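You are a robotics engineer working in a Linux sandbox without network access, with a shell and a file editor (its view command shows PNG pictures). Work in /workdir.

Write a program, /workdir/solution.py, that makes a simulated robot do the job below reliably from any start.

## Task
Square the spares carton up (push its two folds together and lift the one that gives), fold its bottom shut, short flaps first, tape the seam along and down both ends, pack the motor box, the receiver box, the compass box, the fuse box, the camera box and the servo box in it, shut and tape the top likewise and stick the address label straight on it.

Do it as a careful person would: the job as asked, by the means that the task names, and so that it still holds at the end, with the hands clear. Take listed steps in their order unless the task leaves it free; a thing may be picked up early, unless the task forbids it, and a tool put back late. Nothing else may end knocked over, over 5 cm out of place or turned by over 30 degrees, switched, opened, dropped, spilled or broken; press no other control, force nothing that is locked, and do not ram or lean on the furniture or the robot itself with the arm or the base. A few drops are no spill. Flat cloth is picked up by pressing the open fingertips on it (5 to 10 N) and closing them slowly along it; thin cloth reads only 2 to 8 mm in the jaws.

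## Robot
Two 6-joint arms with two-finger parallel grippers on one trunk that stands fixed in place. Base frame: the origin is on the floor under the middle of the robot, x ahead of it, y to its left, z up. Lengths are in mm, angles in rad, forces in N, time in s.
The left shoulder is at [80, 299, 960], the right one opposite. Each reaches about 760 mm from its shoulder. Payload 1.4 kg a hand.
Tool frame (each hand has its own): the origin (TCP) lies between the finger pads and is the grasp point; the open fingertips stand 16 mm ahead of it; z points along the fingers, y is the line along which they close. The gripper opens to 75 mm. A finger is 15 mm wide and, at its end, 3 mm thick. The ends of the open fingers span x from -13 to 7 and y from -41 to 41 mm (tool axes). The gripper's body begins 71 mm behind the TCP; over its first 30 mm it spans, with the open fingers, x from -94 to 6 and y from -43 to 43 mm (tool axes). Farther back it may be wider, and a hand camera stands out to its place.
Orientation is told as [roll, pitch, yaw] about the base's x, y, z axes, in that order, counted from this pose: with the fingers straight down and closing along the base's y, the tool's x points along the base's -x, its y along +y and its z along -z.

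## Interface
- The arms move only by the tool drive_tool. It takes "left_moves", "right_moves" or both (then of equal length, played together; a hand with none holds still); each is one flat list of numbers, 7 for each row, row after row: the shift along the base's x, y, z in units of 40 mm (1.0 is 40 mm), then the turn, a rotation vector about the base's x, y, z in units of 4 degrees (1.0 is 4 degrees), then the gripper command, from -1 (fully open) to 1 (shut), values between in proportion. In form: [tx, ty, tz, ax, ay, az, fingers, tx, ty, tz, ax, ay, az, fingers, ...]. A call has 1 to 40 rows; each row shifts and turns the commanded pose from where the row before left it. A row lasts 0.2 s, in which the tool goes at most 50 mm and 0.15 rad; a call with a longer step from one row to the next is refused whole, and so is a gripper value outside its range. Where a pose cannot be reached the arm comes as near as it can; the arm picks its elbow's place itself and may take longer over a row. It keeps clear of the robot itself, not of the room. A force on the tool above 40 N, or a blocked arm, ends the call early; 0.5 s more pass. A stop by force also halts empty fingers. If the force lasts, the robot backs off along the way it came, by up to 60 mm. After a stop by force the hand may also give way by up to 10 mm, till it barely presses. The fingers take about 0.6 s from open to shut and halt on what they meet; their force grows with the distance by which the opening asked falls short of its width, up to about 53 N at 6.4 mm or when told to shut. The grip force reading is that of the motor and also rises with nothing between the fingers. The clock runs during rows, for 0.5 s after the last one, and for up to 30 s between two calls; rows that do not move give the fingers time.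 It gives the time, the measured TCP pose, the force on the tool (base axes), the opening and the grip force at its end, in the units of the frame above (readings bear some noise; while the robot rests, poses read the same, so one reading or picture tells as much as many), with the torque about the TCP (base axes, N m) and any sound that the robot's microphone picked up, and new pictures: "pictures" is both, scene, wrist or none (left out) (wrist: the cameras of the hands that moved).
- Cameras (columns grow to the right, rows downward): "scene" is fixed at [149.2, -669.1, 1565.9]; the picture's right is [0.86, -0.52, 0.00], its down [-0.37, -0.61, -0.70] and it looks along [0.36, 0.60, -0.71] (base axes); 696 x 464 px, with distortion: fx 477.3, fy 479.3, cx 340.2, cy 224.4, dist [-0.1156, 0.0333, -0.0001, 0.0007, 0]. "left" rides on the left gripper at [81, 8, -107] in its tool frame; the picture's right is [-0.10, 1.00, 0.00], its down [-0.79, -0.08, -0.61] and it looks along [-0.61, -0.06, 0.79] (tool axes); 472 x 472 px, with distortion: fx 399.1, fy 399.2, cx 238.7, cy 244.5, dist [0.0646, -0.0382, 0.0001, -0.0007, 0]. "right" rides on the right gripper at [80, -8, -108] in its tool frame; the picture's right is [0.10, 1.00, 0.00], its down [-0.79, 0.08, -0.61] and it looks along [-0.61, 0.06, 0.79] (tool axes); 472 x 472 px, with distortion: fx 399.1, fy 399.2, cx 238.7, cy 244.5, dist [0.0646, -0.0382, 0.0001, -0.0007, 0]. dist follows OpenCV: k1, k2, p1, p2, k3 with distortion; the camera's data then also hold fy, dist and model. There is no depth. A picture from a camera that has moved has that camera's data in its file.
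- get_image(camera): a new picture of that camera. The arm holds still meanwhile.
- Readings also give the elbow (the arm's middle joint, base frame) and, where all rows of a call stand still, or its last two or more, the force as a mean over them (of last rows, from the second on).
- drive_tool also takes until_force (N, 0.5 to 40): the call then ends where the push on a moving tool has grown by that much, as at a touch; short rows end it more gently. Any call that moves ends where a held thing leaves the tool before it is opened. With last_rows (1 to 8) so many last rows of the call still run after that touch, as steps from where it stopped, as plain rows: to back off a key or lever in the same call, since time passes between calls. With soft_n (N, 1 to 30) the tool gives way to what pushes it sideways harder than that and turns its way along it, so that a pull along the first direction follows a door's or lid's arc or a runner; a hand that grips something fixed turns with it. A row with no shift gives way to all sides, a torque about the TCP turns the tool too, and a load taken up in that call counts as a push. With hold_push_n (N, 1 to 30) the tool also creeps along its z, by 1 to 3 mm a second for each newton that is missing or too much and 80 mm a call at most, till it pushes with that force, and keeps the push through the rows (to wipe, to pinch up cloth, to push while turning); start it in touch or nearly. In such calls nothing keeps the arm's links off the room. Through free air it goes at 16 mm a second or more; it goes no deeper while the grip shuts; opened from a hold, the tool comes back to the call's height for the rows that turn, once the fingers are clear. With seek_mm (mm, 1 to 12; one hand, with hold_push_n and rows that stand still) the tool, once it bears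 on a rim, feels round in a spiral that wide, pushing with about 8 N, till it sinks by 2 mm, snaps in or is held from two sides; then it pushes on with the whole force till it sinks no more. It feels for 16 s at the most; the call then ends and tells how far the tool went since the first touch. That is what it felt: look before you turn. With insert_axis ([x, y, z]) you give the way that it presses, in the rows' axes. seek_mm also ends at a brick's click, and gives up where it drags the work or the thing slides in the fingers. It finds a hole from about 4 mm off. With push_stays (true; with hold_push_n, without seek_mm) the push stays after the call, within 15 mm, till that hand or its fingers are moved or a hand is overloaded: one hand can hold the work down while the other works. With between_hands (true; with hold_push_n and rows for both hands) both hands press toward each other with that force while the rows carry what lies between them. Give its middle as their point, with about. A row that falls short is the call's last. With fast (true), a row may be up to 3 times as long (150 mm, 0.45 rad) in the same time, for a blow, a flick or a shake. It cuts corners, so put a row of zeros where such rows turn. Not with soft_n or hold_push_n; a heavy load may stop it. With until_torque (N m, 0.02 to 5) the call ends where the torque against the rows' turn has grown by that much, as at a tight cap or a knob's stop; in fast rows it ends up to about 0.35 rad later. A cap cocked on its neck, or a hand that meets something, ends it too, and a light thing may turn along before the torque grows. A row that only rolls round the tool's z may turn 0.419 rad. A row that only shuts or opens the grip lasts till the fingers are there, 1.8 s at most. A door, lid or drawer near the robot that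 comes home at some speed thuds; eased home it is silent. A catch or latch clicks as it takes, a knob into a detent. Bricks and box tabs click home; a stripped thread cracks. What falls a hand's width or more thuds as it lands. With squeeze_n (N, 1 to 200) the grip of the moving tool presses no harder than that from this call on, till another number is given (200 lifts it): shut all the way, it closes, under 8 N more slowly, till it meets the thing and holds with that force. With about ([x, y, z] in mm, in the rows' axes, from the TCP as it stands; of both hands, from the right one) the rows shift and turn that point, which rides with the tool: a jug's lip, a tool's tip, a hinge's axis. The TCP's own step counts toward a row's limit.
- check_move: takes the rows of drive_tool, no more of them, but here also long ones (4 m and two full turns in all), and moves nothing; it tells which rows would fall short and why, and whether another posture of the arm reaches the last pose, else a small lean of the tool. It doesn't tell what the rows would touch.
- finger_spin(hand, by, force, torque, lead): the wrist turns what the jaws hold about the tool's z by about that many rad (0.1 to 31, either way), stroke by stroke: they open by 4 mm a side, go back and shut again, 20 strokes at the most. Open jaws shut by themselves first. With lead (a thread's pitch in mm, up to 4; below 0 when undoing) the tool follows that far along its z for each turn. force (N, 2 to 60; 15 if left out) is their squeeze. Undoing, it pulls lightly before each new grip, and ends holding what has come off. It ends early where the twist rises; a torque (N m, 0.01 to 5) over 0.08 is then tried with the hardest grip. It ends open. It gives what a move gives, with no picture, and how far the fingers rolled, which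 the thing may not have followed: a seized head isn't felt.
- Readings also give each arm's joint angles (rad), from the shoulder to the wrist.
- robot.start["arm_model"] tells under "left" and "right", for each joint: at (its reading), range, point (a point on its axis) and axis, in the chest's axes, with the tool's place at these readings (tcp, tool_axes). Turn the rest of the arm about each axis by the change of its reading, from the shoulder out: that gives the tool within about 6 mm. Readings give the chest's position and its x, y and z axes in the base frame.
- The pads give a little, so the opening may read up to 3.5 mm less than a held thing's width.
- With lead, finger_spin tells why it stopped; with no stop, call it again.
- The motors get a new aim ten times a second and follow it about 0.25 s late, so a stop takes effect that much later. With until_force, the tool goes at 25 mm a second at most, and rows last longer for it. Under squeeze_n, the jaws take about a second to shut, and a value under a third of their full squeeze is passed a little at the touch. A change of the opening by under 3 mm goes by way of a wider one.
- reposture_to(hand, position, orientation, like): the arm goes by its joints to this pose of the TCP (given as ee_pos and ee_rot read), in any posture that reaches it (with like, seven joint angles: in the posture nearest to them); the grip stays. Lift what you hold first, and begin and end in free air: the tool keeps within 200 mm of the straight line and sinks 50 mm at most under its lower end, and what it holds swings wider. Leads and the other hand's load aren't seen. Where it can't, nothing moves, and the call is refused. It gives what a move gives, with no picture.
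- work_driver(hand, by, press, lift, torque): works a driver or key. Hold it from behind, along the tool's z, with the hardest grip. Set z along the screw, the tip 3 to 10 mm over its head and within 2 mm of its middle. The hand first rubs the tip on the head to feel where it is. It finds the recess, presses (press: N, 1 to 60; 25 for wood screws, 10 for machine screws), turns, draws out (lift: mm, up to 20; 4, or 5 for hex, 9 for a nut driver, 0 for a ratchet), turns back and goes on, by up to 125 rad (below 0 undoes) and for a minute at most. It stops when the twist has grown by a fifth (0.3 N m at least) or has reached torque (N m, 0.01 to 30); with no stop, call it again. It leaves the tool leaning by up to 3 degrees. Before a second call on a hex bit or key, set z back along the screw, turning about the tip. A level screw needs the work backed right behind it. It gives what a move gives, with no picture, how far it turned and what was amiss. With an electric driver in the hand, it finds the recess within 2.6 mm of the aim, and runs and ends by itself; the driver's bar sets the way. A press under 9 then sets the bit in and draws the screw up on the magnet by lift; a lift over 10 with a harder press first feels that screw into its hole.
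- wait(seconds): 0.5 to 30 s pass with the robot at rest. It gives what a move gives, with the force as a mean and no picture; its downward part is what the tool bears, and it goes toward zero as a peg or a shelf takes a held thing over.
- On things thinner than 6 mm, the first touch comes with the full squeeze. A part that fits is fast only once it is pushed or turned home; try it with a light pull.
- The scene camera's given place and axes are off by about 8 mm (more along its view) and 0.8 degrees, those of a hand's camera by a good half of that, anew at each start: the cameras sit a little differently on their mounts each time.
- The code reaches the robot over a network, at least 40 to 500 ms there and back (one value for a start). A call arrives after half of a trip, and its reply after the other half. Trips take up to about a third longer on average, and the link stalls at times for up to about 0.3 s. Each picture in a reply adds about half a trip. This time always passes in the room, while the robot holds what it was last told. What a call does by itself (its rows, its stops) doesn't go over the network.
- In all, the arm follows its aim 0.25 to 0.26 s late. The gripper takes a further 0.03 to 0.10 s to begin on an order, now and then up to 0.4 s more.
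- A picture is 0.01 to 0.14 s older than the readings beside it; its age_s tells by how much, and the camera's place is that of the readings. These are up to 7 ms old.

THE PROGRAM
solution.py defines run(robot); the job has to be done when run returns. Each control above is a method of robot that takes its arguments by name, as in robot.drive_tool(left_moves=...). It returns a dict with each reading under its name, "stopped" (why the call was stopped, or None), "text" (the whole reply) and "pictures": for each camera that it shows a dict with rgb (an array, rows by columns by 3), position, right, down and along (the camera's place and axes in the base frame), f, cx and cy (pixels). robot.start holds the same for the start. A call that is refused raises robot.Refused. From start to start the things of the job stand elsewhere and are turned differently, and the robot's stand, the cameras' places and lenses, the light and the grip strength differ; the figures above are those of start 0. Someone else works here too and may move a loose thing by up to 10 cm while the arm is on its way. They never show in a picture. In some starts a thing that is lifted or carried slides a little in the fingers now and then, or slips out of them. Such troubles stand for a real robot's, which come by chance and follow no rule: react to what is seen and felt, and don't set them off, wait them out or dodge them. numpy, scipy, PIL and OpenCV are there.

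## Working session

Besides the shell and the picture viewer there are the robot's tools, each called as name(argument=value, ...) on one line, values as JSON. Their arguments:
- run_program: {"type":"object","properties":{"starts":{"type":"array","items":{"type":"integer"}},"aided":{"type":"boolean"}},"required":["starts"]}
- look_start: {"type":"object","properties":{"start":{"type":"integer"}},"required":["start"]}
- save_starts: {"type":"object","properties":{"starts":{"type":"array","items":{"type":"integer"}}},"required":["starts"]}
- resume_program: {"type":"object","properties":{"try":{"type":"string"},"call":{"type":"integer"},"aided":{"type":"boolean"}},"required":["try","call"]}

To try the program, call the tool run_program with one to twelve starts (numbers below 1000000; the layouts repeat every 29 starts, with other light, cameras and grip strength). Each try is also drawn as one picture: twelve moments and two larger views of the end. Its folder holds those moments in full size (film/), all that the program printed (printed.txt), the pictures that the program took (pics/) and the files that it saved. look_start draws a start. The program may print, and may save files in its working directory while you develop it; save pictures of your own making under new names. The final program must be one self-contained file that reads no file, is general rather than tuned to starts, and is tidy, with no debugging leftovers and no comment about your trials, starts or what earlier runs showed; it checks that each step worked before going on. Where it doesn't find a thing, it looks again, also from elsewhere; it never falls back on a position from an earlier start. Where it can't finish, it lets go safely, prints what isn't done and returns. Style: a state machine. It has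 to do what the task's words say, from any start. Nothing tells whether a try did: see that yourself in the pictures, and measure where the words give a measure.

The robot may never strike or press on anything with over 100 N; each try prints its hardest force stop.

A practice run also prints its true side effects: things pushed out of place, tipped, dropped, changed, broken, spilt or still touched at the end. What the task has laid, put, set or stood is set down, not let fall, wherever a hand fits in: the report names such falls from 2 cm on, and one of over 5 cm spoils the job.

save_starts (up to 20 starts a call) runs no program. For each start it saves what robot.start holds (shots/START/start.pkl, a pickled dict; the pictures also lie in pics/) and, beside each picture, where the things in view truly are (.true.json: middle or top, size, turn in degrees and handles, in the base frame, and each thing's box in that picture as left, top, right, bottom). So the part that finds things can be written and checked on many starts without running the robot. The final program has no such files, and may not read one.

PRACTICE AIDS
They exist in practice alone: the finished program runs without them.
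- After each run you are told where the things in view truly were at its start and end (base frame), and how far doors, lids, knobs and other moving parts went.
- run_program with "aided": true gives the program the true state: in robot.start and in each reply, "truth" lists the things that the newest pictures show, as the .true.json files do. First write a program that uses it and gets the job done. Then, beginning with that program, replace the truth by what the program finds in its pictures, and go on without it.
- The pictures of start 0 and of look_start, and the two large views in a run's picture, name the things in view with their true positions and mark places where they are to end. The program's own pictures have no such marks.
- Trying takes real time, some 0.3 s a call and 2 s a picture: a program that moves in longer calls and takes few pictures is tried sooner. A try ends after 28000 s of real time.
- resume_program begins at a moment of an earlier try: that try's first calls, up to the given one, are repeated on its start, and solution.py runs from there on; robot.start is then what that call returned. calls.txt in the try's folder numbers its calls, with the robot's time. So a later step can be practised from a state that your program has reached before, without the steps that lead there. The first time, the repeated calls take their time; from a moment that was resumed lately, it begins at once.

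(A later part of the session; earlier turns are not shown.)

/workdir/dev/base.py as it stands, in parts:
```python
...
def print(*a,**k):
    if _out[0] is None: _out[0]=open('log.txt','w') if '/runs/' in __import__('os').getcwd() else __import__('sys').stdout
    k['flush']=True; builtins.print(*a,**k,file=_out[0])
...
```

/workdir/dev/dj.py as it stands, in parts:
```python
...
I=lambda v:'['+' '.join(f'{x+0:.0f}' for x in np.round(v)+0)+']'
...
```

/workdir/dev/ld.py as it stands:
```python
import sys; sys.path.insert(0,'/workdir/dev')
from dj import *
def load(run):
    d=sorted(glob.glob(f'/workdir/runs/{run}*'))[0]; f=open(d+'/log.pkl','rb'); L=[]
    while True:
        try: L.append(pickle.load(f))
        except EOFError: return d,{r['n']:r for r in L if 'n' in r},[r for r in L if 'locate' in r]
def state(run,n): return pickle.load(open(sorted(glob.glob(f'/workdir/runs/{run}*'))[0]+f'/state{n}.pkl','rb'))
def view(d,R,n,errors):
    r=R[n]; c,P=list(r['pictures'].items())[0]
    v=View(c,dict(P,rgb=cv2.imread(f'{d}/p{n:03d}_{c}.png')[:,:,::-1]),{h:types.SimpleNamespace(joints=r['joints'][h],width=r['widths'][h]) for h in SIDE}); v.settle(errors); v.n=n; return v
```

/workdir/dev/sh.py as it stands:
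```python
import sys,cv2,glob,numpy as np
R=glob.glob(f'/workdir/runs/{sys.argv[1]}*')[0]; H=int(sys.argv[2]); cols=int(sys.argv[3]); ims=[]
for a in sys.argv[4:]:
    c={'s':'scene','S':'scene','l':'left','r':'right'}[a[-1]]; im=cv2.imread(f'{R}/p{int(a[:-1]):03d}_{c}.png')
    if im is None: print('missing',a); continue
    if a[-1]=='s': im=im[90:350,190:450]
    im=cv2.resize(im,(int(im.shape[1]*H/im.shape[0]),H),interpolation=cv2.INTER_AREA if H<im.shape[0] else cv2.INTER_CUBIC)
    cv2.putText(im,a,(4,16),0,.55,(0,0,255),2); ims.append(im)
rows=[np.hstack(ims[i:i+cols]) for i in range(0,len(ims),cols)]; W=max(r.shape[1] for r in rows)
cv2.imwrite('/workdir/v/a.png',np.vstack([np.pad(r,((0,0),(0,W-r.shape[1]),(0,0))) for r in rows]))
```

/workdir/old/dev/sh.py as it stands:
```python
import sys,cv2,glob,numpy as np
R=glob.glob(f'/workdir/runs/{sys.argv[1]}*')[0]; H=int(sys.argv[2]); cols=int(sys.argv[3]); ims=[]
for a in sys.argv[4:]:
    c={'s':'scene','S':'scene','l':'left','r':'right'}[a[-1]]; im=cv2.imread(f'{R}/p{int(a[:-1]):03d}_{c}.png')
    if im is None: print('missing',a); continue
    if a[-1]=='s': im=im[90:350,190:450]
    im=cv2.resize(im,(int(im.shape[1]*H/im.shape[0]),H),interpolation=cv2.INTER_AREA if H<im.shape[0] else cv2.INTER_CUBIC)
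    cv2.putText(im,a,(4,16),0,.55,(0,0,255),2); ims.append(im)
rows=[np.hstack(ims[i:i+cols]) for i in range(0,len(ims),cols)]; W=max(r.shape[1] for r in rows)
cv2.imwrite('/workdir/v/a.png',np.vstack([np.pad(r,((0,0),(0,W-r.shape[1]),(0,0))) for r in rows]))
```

run_program(starts=[7,0,4,5], aided=true)

```text
start 7: the program ran to its end; ended at 239 s after 135 calls; force stops 1, the hardest at 40 N; side effects: none; picture: runs/035_start7/film.png
truly, at the start (base frame, mm): spares carton middle [299.0, 133.0, 742.0], turned -73.0 degrees; motor box middle [476.0, 552.0, 759.0], turned -139.0 degrees; spares carton inside top [257.0, 121.0, 823.0], turned -73.0 degrees; receiver box middle [349.0, 452.0, 752.0], turned 129.0 degrees; compass box middle [554.0, 183.0, 754.0], turned 64.0 degrees; fuse box middle [513.0, 315.0, 753.0], turned -93.0 degrees; camera box middle [559.0, -8.0, 758.0], turned -17.0 degrees; servo box middle [374.0, 373.0, 754.0], turned -8.0 degrees; address label middle [477.0, -415.0, 815.0], turned -61.0 degrees; spares carton back bottom flap middle [258.0, -46.0, 751.0], turned to 0.0 degrees (shut 90.0, open 0.0); spares carton back wall middle [345.0, -20.0, 751.0], turned to 178.0 degrees (shut 90.0, open 0.0); spares carton front bottom flap middle [212.0, 107.0, 742.0], turned to 0.0 degrees (shut 90.0, open 0.0); spares carton back top flap middle [433.0, 6.0, 751.0], turned to 0.0 degrees (shut 90.0, open 0.0); spares carton left top flap middle [375.0, 187.0, 748.0], turned to 0.0 degrees (shut 90.0, open 0.0); spares carton left bottom flap middle [207.0, 137.0, 748.0], turned to 0.0 degrees (shut 90.0, open 0.0); spares carton left wall middle [291.0, 162.0, 748.0], turned to 2.0 degrees (shut 90.0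, open 0.0)
truly, at the end (base frame, mm): spares carton middle [464.0, 220.0, 757.0], turned -92.0 degrees; motor box middle [476.0, 552.0, 759.0], turned -139.0 degrees; spares carton inside top [419.0, 210.0, 838.0], turned -92.0 degrees; receiver box middle [349.0, 452.0, 752.0], turned 129.0 degrees; compass box middle [306.0, 526.0, 754.0], turned 120.0 degrees; fuse box middle [513.0, 319.0, 753.0], turned -91.0 degrees; camera box middle [563.0, 423.0, 758.0], turned 91.0 degrees; servo box middle [374.0, 373.0, 754.0], turned -8.0 degrees; address label middle [477.0, -415.0, 815.0], turned -61.0 degrees; spares carton back bottom flap middle [368.0, 63.0, 763.0], turned to 0.1 degrees (shut 90.0, open 0.0); spares carton back wall middle [459.0, 60.0, 763.0], turned to 171.2 degrees (shut 90.0, open 0.0); spares carton right bottom flap middle [371.0, 34.0, 743.0], turned to 0.5 degrees (shut 90.0, open 0.0); spares carton right wall middle [458.0, 31.0, 743.0], turned to 8.8 degrees (shut 90.0, open 0.0); spares carton front bottom flap middle [372.0, 223.0, 758.0], turned to 0.9 degrees (shut 90.0, open 0.0); spares carton left bottom flap middle [377.0, 251.0, 778.0], turned to -0.7 degrees (shut 90.0, open 0.0); spares carton back top flap middle [550.0, 57.0, 763.0], turned to -0.3 degrees (shut 90.0, open 0.0)
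truly, parts that move: spares carton back bottom flap turns from 90 (shut) to 0 (open) degrees: 0 at the start, 0 to 0.1 on the way, 0.1 at the end; spares carton back wall turns from 90 (shut) to 0 (open) degrees: 178 at the start, 119.9 to 178 on the way, 171.2 at the end; spares carton front bottom flap turns from 90 (shut) to 0 (open) degrees: 0 at the start, 0 to 0.9 on the way, 0.9 at the end; spares carton back top flap turns from 90 (shut) to 0 (open) degrees: 0 at the start, -0.3 to 0 on the way, -0.3 at the end; spares carton left top flap turns from 90 (shut) to 0 (open) degrees: 0 at the start, -0.8 to 0.7 on the way, -0.4 at the end; spares carton left bottom flap turns from 90 (shut) to 0 (open) degrees: 0 at the start, -0.7 to 0.5 on the way, -0.7 at the end; spares carton left wall turns from 90 (shut) to 0 (open) degrees: 2 at the start, 2 to 60.1 on the way, 8.8 at the end; spares carton front top flap turns from 90 (shut) to 0 (open) degrees: 0 at the start, 0 to 0.6 on the way, 0.6 at the end
open_carton: a move ended early: stopped in row 11 (left hand): the force on the tool passed its limit at 40 N (the readings are from after the stop); the commanded pose is now the measured one
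square_carton: a move ended early: stopped in row 9 (right hand): the held thing left the tool; the commanded pose is now the measured one
square_carton: the carton does not look as it should

start 0: the program ran to its end; ended at 310 s after 212 calls; force stops 3, the hardest at 40 N; side effects: spares servo on the floor; spares servo was dropped, not set down; servo box was let fall 71 cm into its place; picture: runs/035_start0/film.png
truly, at the start (base frame, mm): spares carton middle [465.0, 122.0, 742.0], turned -81.0 degrees; motor box middle [559.0, 411.0, 759.0], turned -7.0 degrees; spares carton inside top [421.0, 115.0, 823.0], turned -81.0 degrees; receiver box middle [473.0, 306.0, 752.0], turned -152.0 degrees; compass box middle [708.0, 99.0, 754.0], turned 151.0 degrees; fuse box middle [570.0, 327.0, 753.0], turned 9.0 degrees; camera box middle [689.0, 471.0, 758.0], turned 60.0 degrees; servo box middle [639.0, 235.0, 754.0], turned -5.0 degrees; address label middle [529.0, -457.0, 815.0], turned -121.0 degrees; spares carton back bottom flap middle [401.0, -51.0, 751.0], turned to 0.0 degrees (shut 90.0, open 0.0); spares carton right bottom flap middle [410.0, -80.0, 745.0], turned to -0.0 degrees (shut 90.0, open 0.0); spares carton left bottom flap middle [374.0, 137.0, 748.0], turned to 0.0 degrees (shut 90.0, open 0.0); spares carton left wall middle [460.0, 151.0, 748.0], turned to 2.0 degrees (shut 90.0, open 0.0); spares carton front bottom flap middle [375.0, 107.0, 742.0], turned to 0.0 degrees (shut 90.0, open 0.0); spares carton left top flap middle [547.0, 166.0, 748.0], turned to 0.0 degrees (shut 90.0, open 0.0); spares carton back wall middle [491.0, -36.0, 751.0], turned to 178.0 degrees (shut 90.0, open 0.0)
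truly, at the end (base frame, mm): motor box middle [559.0, 411.0, 759.0], turned -7.0 degrees; spares carton inside top [421.0, 115.0, 823.0], turned -81.0 degrees; receiver box middle [531.0, 518.0, 752.0], turned 90.0 degrees; compass box middle [707.0, 100.0, 754.0], turned 151.0 degrees; fuse box middle [570.0, 327.0, 753.0], turned 9.0 degrees; camera box middle [689.0, 471.0, 758.0], turned 60.0 degrees; address label middle [529.0, -457.0, 815.0], turned -121.0 degrees; spares carton front top flap middle [556.0, 137.0, 742.0], turned to 0.0 degrees (shut 90.0, open 0.0); spares carton left top flap middle [547.0, 166.0, 748.0], turned to 0.0 degrees (shut 90.0, open 0.0); spares carton back top flap middle [582.0, -21.0, 751.0], turned to 0.0 degrees (shut 90.0, open 0.0); spares carton right top flap middle [583.0, -51.0, 745.0], turned to -0.0 degrees (shut 90.0, open 0.0); spares carton left wall middle [460.0, 151.0, 748.0], turned to 2.0 degrees (shut 90.0, open 0.0); spares carton back wall middle [491.0, -36.0, 751.0], turned to 178.0 degrees (shut 90.0, open 0.0); spares carton right wall middle [496.0, -66.0, 745.0], turned to 2.0 degrees (shut 90.0, open 0.0); carton leaflet middle [893.0, 65.0, 873.0], turned -100.0 degrees; red tape gun middle [379.0, -426.0, 769.0], turned 49.0 degrees
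truly, parts that move: spares carton back bottom flap turns from 90 (shut) to 0 (open) degrees: 0 at the start, 0 to 0 on the way, 0 at the end; spares carton right bottom flap turns from 90 (shut) to 0 (open) degrees: -0 at the start, -0 to -0 on the way, -0 at the end; spares carton left bottom flap turns from 90 (shut) to 0 (open) degrees: 0 at the start, 0 to 0 on the way, 0 at the end; spares carton left wall turns from 90 (shut) to 0 (open) degrees: 2 at the start, 2 to 2 on the way, 2 at the end; spares carton front bottom flap turns from 90 (shut) to 0 (open) degrees: 0 at the start, 0 to 0 on the way, 0 at the end; spares carton left top flap turns from 90 (shut) to 0 (open) degrees: 0 at the start, 0 to 0 on the way, 0 at the end; spares carton back wall turns from 90 (shut) to 0 (open) degrees: 178 at the start, 178 to 178 on the way, 178 at the end; spares carton front top flap turns from 90 (shut) to 0 (open) degrees: 0 at the start, 0 to 0 on the way, 0 at the end
clear_boxes: a move ended early: stopped in row 15 (left hand): the force on the tool passed its limit at 40 N (the readings are from after the stop); the commanded pose is now the measured one
clear_boxes: a move ended early: stopped in row 16 (left hand): the force on the tool passed its limit at 40 N (the readings are from after the stop); the commanded pose is now the measured one
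clear_boxes: a move ended early: stopped in row 16 (left hand): the force on the tool passed its limit at 40 N (the readings are from after the stop); the commanded pose is now the measured one

start 4: the program ran to its end; ended at 480 s after 246 calls; force stops 0; side effects: none; picture: runs/035_start4/film.png
truly, at the start (base frame, mm): motor box middle [405.0, 237.0, 759.0], turned -95.0 degrees; spares carton inside top [538.0, 45.0, 823.0], turned -178.0 degrees; receiver box middle [427.0, 394.0, 752.0], turned -6.0 degrees; compass box middle [481.0, 303.0, 754.0], turned 159.0 degrees; fuse box middle [614.0, 260.0, 753.0], turned -144.0 degrees; camera box middle [655.0, 437.0, 758.0], turned 178.0 degrees; servo box middle [513.0, 436.0, 754.0], turned 140.0 degrees; address label middle [676.0, -459.0, 815.0], turned -89.0 degrees; spares carton back top flap middle [384.0, -97.0, 751.0], turned to 0.0 degrees (shut 90.0, open 0.0); spares carton back wall middle [381.0, -6.0, 751.0], turned to 178.0 degrees (shut 90.0, open 0.0); spares carton right bottom flap middle [347.0, 80.0, 745.0], turned to -0.0 degrees (shut 90.0, open 0.0); spares carton back bottom flap middle [377.0, 85.0, 751.0], turned to 0.0 degrees (shut 90.0, open 0.0); spares carton front top flap middle [544.0, -91.0, 742.0], turned to 0.0 degrees (shut 90.0, open 0.0); spares carton left top flap middle [574.0, -86.0, 748.0], turned to 0.0 degrees (shut 90.0, open 0.0); red tape gun middle [502.0, -271.0, 769.0], turned 10.0 degrees; spares carton left wall middle [570.0, 2.0, 748.0], turned to 2.0 degrees (shut 90.0, open 0.0)
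truly, at the end (base frame, mm): spares carton middle [383.0, -78.0, 905.0], turned -48.0 degrees; motor box middle [578.0, 353.0, 759.0], turned -90.0 degrees; spares carton inside top [416.0, -48.0, 824.0], turned -48.0 degrees; receiver box middle [427.0, 394.0, 752.0], turned -6.0 degrees; compass box middle [471.0, 532.0, 754.0], turned -64.0 degrees; fuse box middle [351.0, 529.0, 753.0], turned -159.0 degrees; camera box middle [655.0, 437.0, 758.0], turned 178.0 degrees; servo box middle [513.0, 436.0, 754.0], turned 140.0 degrees; address label middle [676.0, -459.0, 815.0], turned -89.0 degrees; spares carton front top flap middle [316.0, -140.0, 904.0], turned to 1.4 degrees (shut 90.0, open 0.0); spares carton left bottom flap middle [369.0, 1.0, 825.0], turned to 95.9 degrees (shut 90.0, open 0.0); spares carton front bottom flap middle [421.0, -44.0, 865.0], turned to 90.4 degrees (shut 90.0, open 0.0); spares carton left wall middle [310.0, 2.0, 823.0], turned to 87.6 degrees (shut 90.0, open 0.0); spares carton right top flap middle [397.0, -222.0, 824.0], turned to 0.3 degrees (shut 90.0, open 0.0); spares carton right wall middle [461.0, -163.0, 823.0], turned to 87.6 degrees (shut 90.0, open 0.0); spares carton left top flap middle [246.0, -57.0, 823.0], turned to 0.1 degrees (shut 90.0, open 0.0)
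truly, parts that move: spares carton back top flap turns from 90 (shut) to 0 (open) degrees: 0 at the start, -1 to 0.5 on the way, -1 at the end; spares carton back wall turns from 90 (shut) to 0 (open) degrees: 178 at the start, 45 to 178 on the way, 92.4 at the end; spares carton right bottom flap turns from 90 (shut) to 0 (open) degrees: -0 at the start, -0 to 172 on the way, 94.7 at the end; spares carton back bottom flap turns from 90 (shut) to 0 (open) degrees: 0 at the start, -1.4 to 90.6 on the way, 90.4 at the end; spares carton front top flap turns from 90 (shut) to 0 (open) degrees: 0 at the start, 0 to 1.8 on the way, 1.4 at the end; spares carton left top flap turns from 90 (shut) to 0 (open) degrees: 0 at the start, 0 to 0.1 on the way, 0.1 at the end; spares carton left wall turns from 90 (shut) to 0 (open) degrees: 2 at the start, 2 to 135 on the way, 87.6 at the end; spares carton front bottom flap turns from 90 (shut) to 0 (open) degrees: 0 at the start, -1.5 to 90.6 on the way, 90.4 at the end
lay_carton: the carton is not between the fingertips
lay_carton: a place is out of reach of the left arm
lay_carton: a place is out of reach of the left arm

start 5: the program ran to its end; ended at 390 s after 201 calls; force stops 0; side effects: none; picture: runs/035_start5/film.png
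truly, at the start (base frame, mm): spares carton middle [508.0, 184.0, 742.0], turned -69.0 degrees; motor box middle [440.0, 417.0, 759.0], turned 20.0 degrees; spares carton inside top [466.0, 168.0, 823.0], turned -69.0 degrees; receiver box middle [357.0, 441.0, 752.0], turned 153.0 degrees; compass box middle [430.0, 595.0, 754.0], turned 177.0 degrees; fuse box middle [688.0, 295.0, 753.0], turned -27.0 degrees; camera box middle [558.0, 428.0, 758.0], turned 86.0 degrees; servo box middle [659.0, 418.0, 754.0], turned 55.0 degrees; address label middle [649.0, -413.0, 815.0], turned -73.0 degrees; spares carton back bottom flap middle [479.0, 2.0, 751.0], turned to 0.0 degrees (shut 90.0, open 0.0); spares carton front bottom flap middle [422.0, 151.0, 742.0], turned to 0.0 degrees (shut 90.0, open 0.0); spares carton right bottom flap middle [494.0, -25.0, 745.0], turned to -0.0 degrees (shut 90.0, open 0.0); spares carton left bottom flap middle [415.0, 181.0, 748.0], turned to 0.0 degrees (shut 90.0, open 0.0); spares carton left wall middle [497.0, 212.0, 748.0], turned to 2.0 degrees (shut 90.0, open 0.0); spares carton back wall middle [565.0, 34.0, 751.0], turned to 178.0 degrees (shut 90.0, open 0.0); red tape gun middle [502.0, -221.0, 769.0], turned 10.0 degrees
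truly, at the end (base frame, mm): spares carton middle [461.0, -108.0, 871.0], turned -21.0 degrees; motor box middle [440.0, 417.0, 759.0], turned 20.0 degrees; receiver box middle [357.0, 441.0, 752.0], turned 153.0 degrees; compass box middle [430.0, 595.0, 754.0], turned 177.0 degrees; fuse box middle [510.0, 519.0, 753.0], turned -57.0 degrees; camera box middle [558.0, 428.0, 758.0], turned 86.0 degrees; servo box middle [659.0, 418.0, 754.0], turned 55.0 degrees; address label middle [649.0, -413.0, 815.0], turned -73.0 degrees; spares carton left wall middle [384.0, 8.0, 871.0], turned to 90.7 degrees (shut 90.0, open 0.0); spares carton left bottom flap middle [422.0, -5.0, 914.0], turned to 95.3 degrees (shut 90.0, open 0.0); spares carton left top flap middle [384.0, 8.0, 784.0], turned to 0.0 degrees (shut 90.0, open 0.0); spares carton front bottom flap middle [472.0, -78.0, 948.0], turned to 51.2 degrees (shut 90.0, open 0.0); spares carton back bottom flap middle [505.0, 15.0, 946.0], turned to 53.6 degrees (shut 90.0, open 0.0); spares carton back wall middle [517.0, 46.0, 871.0], turned to 89.3 degrees (shut 90.0, open 0.0); spares carton front top flap middle [461.0, -107.0, 780.0], turned to 1.2 degrees (shut 90.0, open 0.0); spares carton right bottom flap middle [555.0, -57.0, 914.0], turned to 96.2 degrees (shut 90.0, open 0.0)
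truly, parts that move: spares carton back bottom flap turns from 90 (shut) to 0 (open) degrees: 0 at the start, -1.4 to 90.7 on the way, 53.6 at the end; spares carton front bottom flap turns from 90 (shut) to 0 (open) degrees: 0 at the start, -1.5 to 90.6 on the way, 51.2 at the end; spares carton right bottom flap turns from 90 (shut) to 0 (open) degrees: -0 at the start, -0 to 172 on the way, 96.2 at the end; spares carton left bottom flap turns from 90 (shut) to 0 (open) degrees: 0 at the start, 0 to 172 on the way, 95.3 at the end; spares carton left wall turns from 90 (shut) to 0 (open) degrees: 2 at the start, 2 to 135 on the way, 90.7 at the end; spares carton back wall turns from 90 (shut) to 0 (open) degrees: 178 at the start, 45 to 178 on the way, 89.3 at the end; spares carton left top flap turns from 90 (shut) to 0 (open) degrees: 0 at the start, 0 to 0 on the way, 0 at the end; spares carton front top flap turns from 90 (shut) to 0 (open) degrees: 0 at the start, 0 to 1.2 on the way, 1.2 at the end
tape_seam: the tape was not cut
fold_long_flaps: a place is out of reach of the right arm
fold_long_flaps: a place is out of reach of the right arm
```

```bash
cd /workdir; dev/lg 035_start7 150 open_c | head -36; dev/lg 035_start0 150 clear_b | head -42; dev/lg 035_start5 150 stand_c | head -56;  dev/lg 035_start4 150 tape_s | head -30
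```

```text
--- 035_start7
== open_carton #86 t=150
 #89 L[450 177 742] e[-2 -7 2] F[0 18 3] w0 R[434 -194 739] e[2 6 -1] F[-4 -21 1] w0
 #90 L[451 170 845] e[1 15 -5] F[-2 8 1] w0 R[436 -199 739] e[4 2 -1] F[1 -4 3] w0
 #91 L[445 53 937] e[-7 -142 62] F[1 0 1] w0 R[436 -219 739] e[6 22 -26] F[0 -2 3] w0 th=60 !! stops so far: 1, the hardest at 40 N stopped in row 11
!! TROUBLE a move ended early: stopped in row 11 (left hand): the force on the tool passed its limit at 40 N (the readings are from after the stop); t
 #95 L[448 63 982] e[-1 -1 -2] F[-2 0 0] w0 th=17 !! heard: thud stops so far: 1, the hardest at 40 N
 #96 R[441 -219 790] e[2 2 0] F[1 0 0] w0 th=17 !! stops so far: 1, the hardest at 40 N
 #97 L[285 396 988] e[-5 -4 -2] F[1 0 1] w75 th=17 !! stops so far: 1, the hardest at 40 N
 #98 R[291 -394 990] e[1 6 0] F[0 0 1] w75 th=17 !! stops so far: 1, the hardest at 40 N
== square_carton #99 t=175
 #100 L[440 -12 747] e[-2 -5 0] F[-2 -1 0] w75 th=17 !! stops so far: 1, the hardest at 40 N
 #102 R[444 -6 750] e[2 1 4] F[-1 0 0] w75 th=17 !! stops so far: 1, the hardest at 40 N
 see[101, 103, 104] NONE carton[449 -5 768] D86 sh17 fl[0 1 0 0 0 nan 0 1] sup0.44/245
 !! CHEAT
 #105 L[465 220 764] e[-1 1 -3] F[-3 -2 0] w18 th=17 !! stops so far: 1, the hardest at 40 N
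 #106 R[434 -215 795] e[-1 1 0] F[0 1 1] w50 th=17 !! stops so far: 1, the hardest at 40 N
 #107 L[464 195 741] e[0 8 0] F[1 3 5] w0 R[437 -163 787] e[-2 -1 0] F[-1 -1 0] w50 th=17 !! stops so far: 1, the hardest at 40 N
 #108 R[497 -15 936] e[46 -30 46] F[-5 -16 18] w56 th=59 !! stops so far: 1, the hardest at 40 N
 #109 L[471 317 874] e[-2 -3 -16] F[0 0 0] w0 th=9 !! stops so far: 1, the hardest at 40 N stopped in row 9 (right hand): the held thing left the too
!! TROUBLE a move ended early: stopped in row 9 (right hand): the held thing left the tool; the commanded pose is now the measured one
 #113 L[475 331 919] e[2 3 0] F[0 -1 -1] w0 th=9 !! stops so far: 1, the hardest at 40 N
 #114 R[421 -16 889] e[8 1 3] F[0 0 0] w50 th=9 !! stops so far: 1, the hardest at 40 N
 #115 L[289 402 990] e[-1 2 0] F[1 0 0] w75 th=9 !! stops so far: 1, the hardest at 40 N
 #116 R[294 -400 993] e[4 0 3] F[1 -1 1] w75 th=9 !! stops so far: 1, the hardest at 40 N
== square_carton #117 t=209
 #118 L[450 -6 769] e[1 -1 2] F[0 -1 1] w75 th=9 !! stops so far: 1, the hardest at 40 N
 #120 R[462 -8 771] e[13 -3 4] F[-2 -1 -1] w75 th=9 !! stops so far: 1, the hardest at 40 N
 see[119, 121, 122] NONE carton[456 140 760] D88 sh9 fl[1 0 0 -1 nan nan nan 0] sup0.53/249
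 #123 L[451 -5 768] e[1 0 0] F[1 -3 1] w75 th=9 !! stops so far: 1, the hardest at 40 N
 #125 R[455 -8 768] e[5 -3 1] F[-3 -2 -1] w75 th=9 !! stops so far: 1, the hardest at 40 N
 see[124, 126, 127] NONE carton[456 141 760] D88 sh9 fl[1 0 0 -1 nan 1 0 nan] sup0.48/155
 #128 L[454 -6 771] e[5 -1 4] F[0 0 -1] w75 th=9 !! stops so far: 1, the hardest at 40 N
 #130 R[445 -7 763] e[-4 -2 -5] F[2 1 0] w75 th=9 !! stops so far: 1, the hardest at 40 N
 see[129, 131, 132] NONE carton[456 140 760] D88 sh9 fl[1 0 0 -1 nan nan 0 nan] sup0.52/212
!! TROUBLE the carton does not look as it should
--- 035_start0
== clear_boxes #44 t=69
 see[46] receiver[476 304 752] y28 d[2 0 0]-0 sup1.00/58
 hold#50 receiver [-4 0 -4] [0 1 0] d[1 1 -1] sup1.00/39
 hold#52 receiver [2 0 0] [0 0 0] d[0 3 0] sup1.00/39
== clear_boxes #57 t=89
 see[59] servo[643 232 754] y-5 d[3 0 0]-0 sup1.00/68
 hold#63 servo [2 0 -5] [0 0 0] d[2 0 2] sup1.00/54
 hold#65 servo [1 0 1] [0 0 0] d[0 2 1] sup0.96/55
 #68 L[336 521 741] e[-8 -9 3] F[-3 -1 5] w75!! heard: thud
== clear_boxes #70 t=109
 see[72, 73] compass[712 95 754] y-30 d[4 -1 0]-1 sup0.94/50
 see[77, 78] compass[712 97 754] y-29 d[4 1 0]+0 sup1.00/38
== clear_boxes #79 t=126
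 see[81, 82] compass[712 94 754] y-29 d[4 -2 0]-0 sup1.00/49
 see[86, 87] compass[712 95 754] y-29 d[3 -2 0]+0 sup1.00/39
== clear_boxes #88 t=137
 see[90, 91] compass[713 97 754] y-29 d[4 1 0]+0 sup1.00/50
 see[95, 96] compass[714 95 754] y-29 d[5 -1 0]+0 sup1.00/38
== clear_boxes #97 t=152
 see[99, 100] compass[713 96 754] y-29 d[4 0 0]+0 sup1.00/50
 see[104, 105] compass[711 95 754] y-29 d[3 -2 0]+0 sup1.00/40
== clear_boxes #106 t=163
 see[108, 109] compass[712 97 754] y-29 d[4 1 0]+0 sup1.00/50
 see[113, 114] compass[711 95 754] y-28 d[3 -1 0]+1 sup1.00/42
== clear_boxes #115 t=177
 see[117, 118] compass[713 97 754] y-29 d[5 1 0]+0 sup1.00/52
 see[122, 123] compass[712 95 754] y-29 d[3 -1 0]+0 sup1.00/42
== clear_boxes #124 t=189
 see[126, 127] compass[713 97 754] y-29 d[4 0 0]+0 sup1.00/51
 see[131, 132] compass[710 97 754] y-28 d[2 1 0]+1 sup0.71/41
== clear_boxes #133 t=202
 see[135, 136] compass[712 97 754] y-29 d[4 1 0]+0 sup1.00/51
 #138 L[663 111 745] e[11 -4 -63] F[-1 1 0] w0!! stops so far: 1, the hardest at 40 N stopped in row 15 (left hand): the force on the tool pass
!! TROUBLE a move ended early: stopped in row 15 (left hand): the force on the tool passed its limit at 40 N (the readings are from after the stop); t
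 #142 L[651 115 788] e[-3 1 -6] F[3 -1 0] w0!! stops so far: 1, the hardest at 40 N
 #143 R[355 -490 861] e[1 -2 0] F[-1 2 -1] w75!! stops so far: 1, the hardest at 40 N
 #144 L[291 398 987] e[1 -2 -3] F[0 -1 0] w75!! stops so far: 1, the hardest at 40 N
 #145 R[291 -399 987] e[1 1 -3] F[1 0 0] w75!! stops so far: 1, the hardest at 40 N
== clear_boxes #146 t=219
 #147 L[713 99 749] e[0 2 -5] F[-2 0 0] w75!! stops so far: 1, the hardest at 40 N
 see[148, 149] compass[712 95 754] y-29 d[4 -1 0]-0 sup0.90/52
--- 035_start5
== stand_carton #98 t=181
 #101 L[381 169 821] e[-5 -2 -2] F[0 5 0] w0 R[390 -53 824] e[1 3 1] F[0 -6 -1] w0 lb=6 rb=4 th=82 
 #102 L[384 168 959] e[-1 -2 1] F[-1 2 -2] w0 R[387 -53 957] e[-2 2 -1] F[0 -4 -1] w0 lb=7 rb=5 th=82 
 #103 L[356 49 965] e[2 -4 7] F[-2 3 0] w0 R[481 -128 957] e[-3 4 0] F[1 -2 -2] w0 lb=7 rb=5 th=82 
 #104 L[376 57 948] e[1 -10 17] F[-5 4 3] w0 R[506 -116 942] e[1 2 11] F[2 -5 2] w0 lb=8 rb=5 th=82 
 #105 L[360 91 932] e[1 0 1] F[2 0 0] w0 R[521 -140 933] e[1 1 2] F[-1 0 0] w0 th=83 
 see[107, 109, 110] carton[433 -33 871] D131 sh98 fl[0 0 0 0 -1 1 1 1] d[0 0 0]-0 true sh97 fl[. 0 . 0 0 1 0 1] sup0.93/232
== fold_short_flaps #111 t=207
 see[113, 115, 116] carton[432 -33 871] D129 sh96 fl[0 0 2 0 -2 1 7 0] d[0 -1 0]-2 true sh97 fl[. . . . 0 1 0 1] sup0.80/308
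 #119 L[394 14 882] e[0 1 1] F[0 0 2] w0 R[470 -82 877] e[0 -2 -3] F[-4 0 2] w0 lb=128 rb=130 
 #120 L[363 50 861] e[-2 2 7] F[2 -2 0] w0 lb=172 rb=136 
 #121 L[383 26 870] e[-11 12 -11] F[2 -2 2] w0 lb=144 rb=136 
 #122 R[500 -116 855] e[2 -1 0] F[0 3 0] w0 lb=148 rb=172 
 #123 R[475 -92 870] e[6 -12 -11] F[2 2 1] w0 lb=148 rb=142 
 #124 L[377 34 979] e[0 1 2] F[0 1 -1] w0 R[486 -101 975] e[0 -1 -2] F[0 0 0] w0 lb=103 rb=104 
== fold_long_flaps #125 t=238
 see[127, 129, 130] carton[437 -33 871] D128 sh91 fl[0 0 0 -1 -1 92 -1 92] d[1 -1 0]+0 true sh92 fl[. . . 0 -1 104 -1 103] sup0.98/261
 #133 L[440 -6 920] e[-2 3 -3] F[-1 1 5] w0 R[429 -62 921] e[-2 -4 -3] F[0 0 8] w0 lb=103 rb=103 
 #134 L[441 -6 922] e[14 14 -1] F[2 2 6] w38 lb=102 rb=103 
 #135 L[437 -5 918] e[10 15 -6] F[3 2 17] w38 lb=102 rb=103 
 #136 R[392 -88 964] e[1 0 0] F[2 2 1] w0 fb=51 lb=102 rb=103 
== fetch_gun #137 t=264
 see[139, 140, 141] NONE carton[428 -39 871] D133 sh92 fl[nan nan nan nan 91 103 51 102] sup0.66/176
 !! CHEAT
 see[143] gun[402 -471 769] y32 d[-2 -4 0]+0 sup0.88/165
 #144 R[545 -436 767] e[-2 3 -2] F[0 -1 1] w75 fb=51 lb=102 rb=103 
 #145 R[545 -437 766] e[-2 1 -3] F[-1 1 0] w22 fb=51 lb=102 rb=103 
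 #146 R[548 -441 922] e[2 -1 3] F[0 1 0] w22 fb=51 lb=102 rb=103 
 hold#147 gun [0 -1 -13] [0 -7 0] d[-2 -4 6] sup0.92/128
== tape_seam #148 t=284
 hold#152 gun [-4 1 12] [0 4 0] d[2 -1 4] sup0.84/159
 #153 R[523 -141 872] e[1 0 1] F[2 0 0] w22 fb=51 lb=102 rb=103 
 #154 R[511 -131 871] e[-2 1 0] F[1 -4 0] w22 fb=51 lb=102 rb=103 
 #155 R[512 -129 918] e[-1 2 4] F[2 -4 -1] w22 fb=51 lb=102 rb=103 !! heard: rip
 #156 R[462 -75 936] e[4 -3 1] F[2 -1 9] w22 fb=51 lb=102 rb=103 
 #157 L[416 71 919] e[-1 4 -5] F[-1 1 16] w0 fb=51 lb=102 
 #158 R[358 40 936] e[-2 5 1] F[0 -2 5] w22 fb=41 lb=102 !! heard: snap
 #159 R[344 42 866] e[2 -12 -1] F[-3 3 1] w22 fb=41 lb=96 
 #160 R[348 40 868] e[6 -14 2] F[-3 6 2] w22 fb=41 lb=96 
 #161 R[352 43 875] e[10 -11 9] F[-3 3 3] w22 fb=40 lb=96 
 #162 R[341 70 879] e[-1 16 13] F[-4 6 2] w22 fb=51 lb=96 
 #163 R[351 73 891] e[8 19 24] F[-4 6 3] w22 fb=56 lb=96 
 #164 L[447 94 960] e[0 0 1] F[-1 0 -2] w0 R[325 79 959] e[3 3 3] F[-1 -1 -1] w22 bb=54 fb=51 lb=95 rb=96 
!! TROUBLE the tape was not cut
 #168 L[447 111 1005] e[1 0 1] F[0 1 -2] w0 bb=54 fb=51 lb=95 
 #169 R[326 78 1188] e[1 0 4] F[1 0 -1] w22 bb=54 fb=51 lb=95 
 hold#171 gun [0 0 -9] [0 -6 0] d[0 -3 7] sup0.79/129
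 #172 R[551 -437 784] e[3 2 17] F[-2 2 7] w22 bb=54 fb=51 lb=95 
 #173 R[550 -438 781] e[2 0 14] F[0 0 4] w22 bb=54 fb=51 lb=95 
 #174 R[540 -424 776] e[-8 14 9] F[-4 2 7] w74 bb=54 fb=51 lb=95 
 #175 R[544 -441 833] e[2 1 2] F[-2 1 0] w75 bb=54 fb=51 lb=95 
== fold_long_flaps #178 t=354
 see[180, 182, 183] NONE carton[489 -26 871] D160 sh89 fl[-2 nan 1 0 54 96 51 95] sup0.36/202
 !! CHEAT
!! TROUBLE a place is out of reach of the right arm
--- 035_start4
== tape_seam #187 t=360
 hold#191 gun [-3 1 8] [0 6 0] d[0 0 4] sup0.82/146
 #192 R[525 -141 871] e[1 0 0] F[3 0 1] w22 lb=103 
 #193 R[511 -128 872] e[-4 2 1] F[3 -4 0] w22 lb=103 
 #194 R[512 -126 918] e[-3 4 4] F[4 -4 0] w22 lb=103 !! heard: rip
 #195 R[458 -69 935] e[-4 1 -1] F[2 0 7] w22 lb=103 !! heard: rip, rip
 #196 L[426 73 920] e[1 2 -4] F[-1 1 18] w0 lb=100 
 #197 R[363 45 936] e[-3 5 0] F[0 -1 5] w22 lb=98 !! heard: rip, rip, rip, rip
 #198 R[350 53 866] e[1 -7 -1] F[-3 4 2] w22 lb=97 !! heard: rip
 #199 R[351 54 866] e[2 -5 -1] F[-2 5 1] w22 lb=97 !! heard: snap
 #200 L[456 98 960] e[1 1 1] F[-2 0 -1] w0 R[330 82 960] e[1 0 3] F[0 -2 -1] w22 lb=97 
== stow_gun #201 t=400
 hold#203 gun [3 0 -9] [0 -7 0] d[-1 -3 5] sup0.88/120
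== lay_carton #208 t=417
 see[210, 212, 213] carton[437 -33 871] D133 sh94 fl[-1 0 2 -1 89 92 89 92] d[1 0 0]+0 true sh92 fl[. . . 0 90 96 90 97] sup0.87/262
 #216 L[316 8 858] e[2 2 -1] F[-4 4 1] w0 R[465 -155 859] e[-5 3 -1] F[5 -5 0] w0 lb=96 rb=96 
 #217 L[321 0 949] e[7 -7 12] F[-1 0 -2] w0 R[457 -144 939] e[-12 14 2] F[2 0 0] w0 lb=96 rb=95 
!! TROUBLE the carton is not between the fingertips
 #221 L[308 8 989] e[2 -1 1] F[-1 1 -1] w0 lb=96 rb=95 
 #222 R[465 -160 978] e[2 -1 -3] F[2 0 0] w0 lb=96 rb=95 
== lay_carton #225 t=451
 see[227, 229, 230] NONE carton[388 -83 823] D132 sh88 fl[90 95 90 96 1 0 nan 0] sup0.19/257
 !! CHEAT
!! TROUBLE a place is out of reach of the left arm
 #234 L[366 101 1051] e[2 0 -1] F[0 0 -1] w75 lb=96 
 #235 R[366 -170 1048] e[1 1 -1] F[-1 -1 0] w75 lb=96 
== lay_carton #238 t=470
 see[240, 242, 243] NONE carton[388 -83 823] D132 sh88 fl[90 nan 90 96 1 0 nan 0] sup0.51/231
 !! CHEAT
```

```bash
cd /workdir && python3 - <<'E'
import sys; sys.path.insert(0,'/workdir/dev')
from ld import *
for run,ns in [('035_start7',(89,90,91,95,107,108)),('035_start5',range(101,106)),('035_start4',(216,217))]:
    d,R,C=load(run)
    for n in ns:
        print(run[4:],n,*[f"{t['name'][14:]}{I(t['centre'])}t{t.get('tilt')} {t.get('now','')}" for t in R[n]['truth'] if 'wall' in t['name'] or t['name']=='spares carton'],I(np.degrees(R[n]['left_joint angles'])) if n==91 else '')
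E
python3 dev/sh.py 035_start7 400 3 92s 93l 94r; ls runs/035_start7/film
```

```text
start7 89 [455 72 742]t0  left wall[456 103 748]tNone 2.0 back wall[448 -87 751]tNone 178.0 
start7 90 [456 66 813]t15  left wall[457 93 828]tNone 2.1 back wall[449 -90 780]tNone 177.9 
start7 91 [453 1 841]t61  left wall[452 -27 938]tNone 60.1 back wall[447 -162 841]tNone 119.9 [19 44 0 57 70 59 19]
start7 95 [461 70 757]t8  right wall[448 -119 755]tNone 17.3 back wall[450 -88 787]tNone 162.7 left wall[463 99 789]tNone 17.3 
start7 107 [461 71 742]t0  back wall[450 -82 793]tNone 162.8 left wall[463 105 769]tNone 17.2 
start7 108 [482 90 778]t18  left wall[478 179 826]tNone 59.4 back wall[499 54 936]tNone 120.7 
start5 101 [449 67 742]t0  right wall[451 -56 823]tNone 81.9 left wall[447 168 823]tNone 82.0 back wall[449 45 904]tNone 98.1 
start5 102 [292 62 902]t98  right wall[375 -59 892]tNone 81.9 left wall[370 165 890]tNone 81.9 
start5 103 [334 -91 903]t99  right wall[472 -140 892]tNone 81.9 left wall[336 37 891]tNone 81.9 
start5 104 [360 -85 885]t96  right wall[500 -127 877]tNone 82.4 left wall[357 45 877]tNone 82.4 
start5 105 [364 -83 871]t90  right wall[505 -123 871]tNone 82.9 left wall[360 48 871]tNone 82.9 
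start4 216 [371 -83 872]t90  left wall[356 52 872]tNone 87.6 right wall[509 -111 872]tNone 87.6 
start4 217 [384 -77 905]t180  right wall[462 -161 824]tNone 87.6 left wall[310 3 824]tNone 87.6 
00_0s.png
01_18s.png
02_45s.png
03_61s.png
04_80s.png
05_102s.png
06_121s.png
07_149s.png
08_174s.png
09_199s.png
10_236s.png
11_239s.png
```

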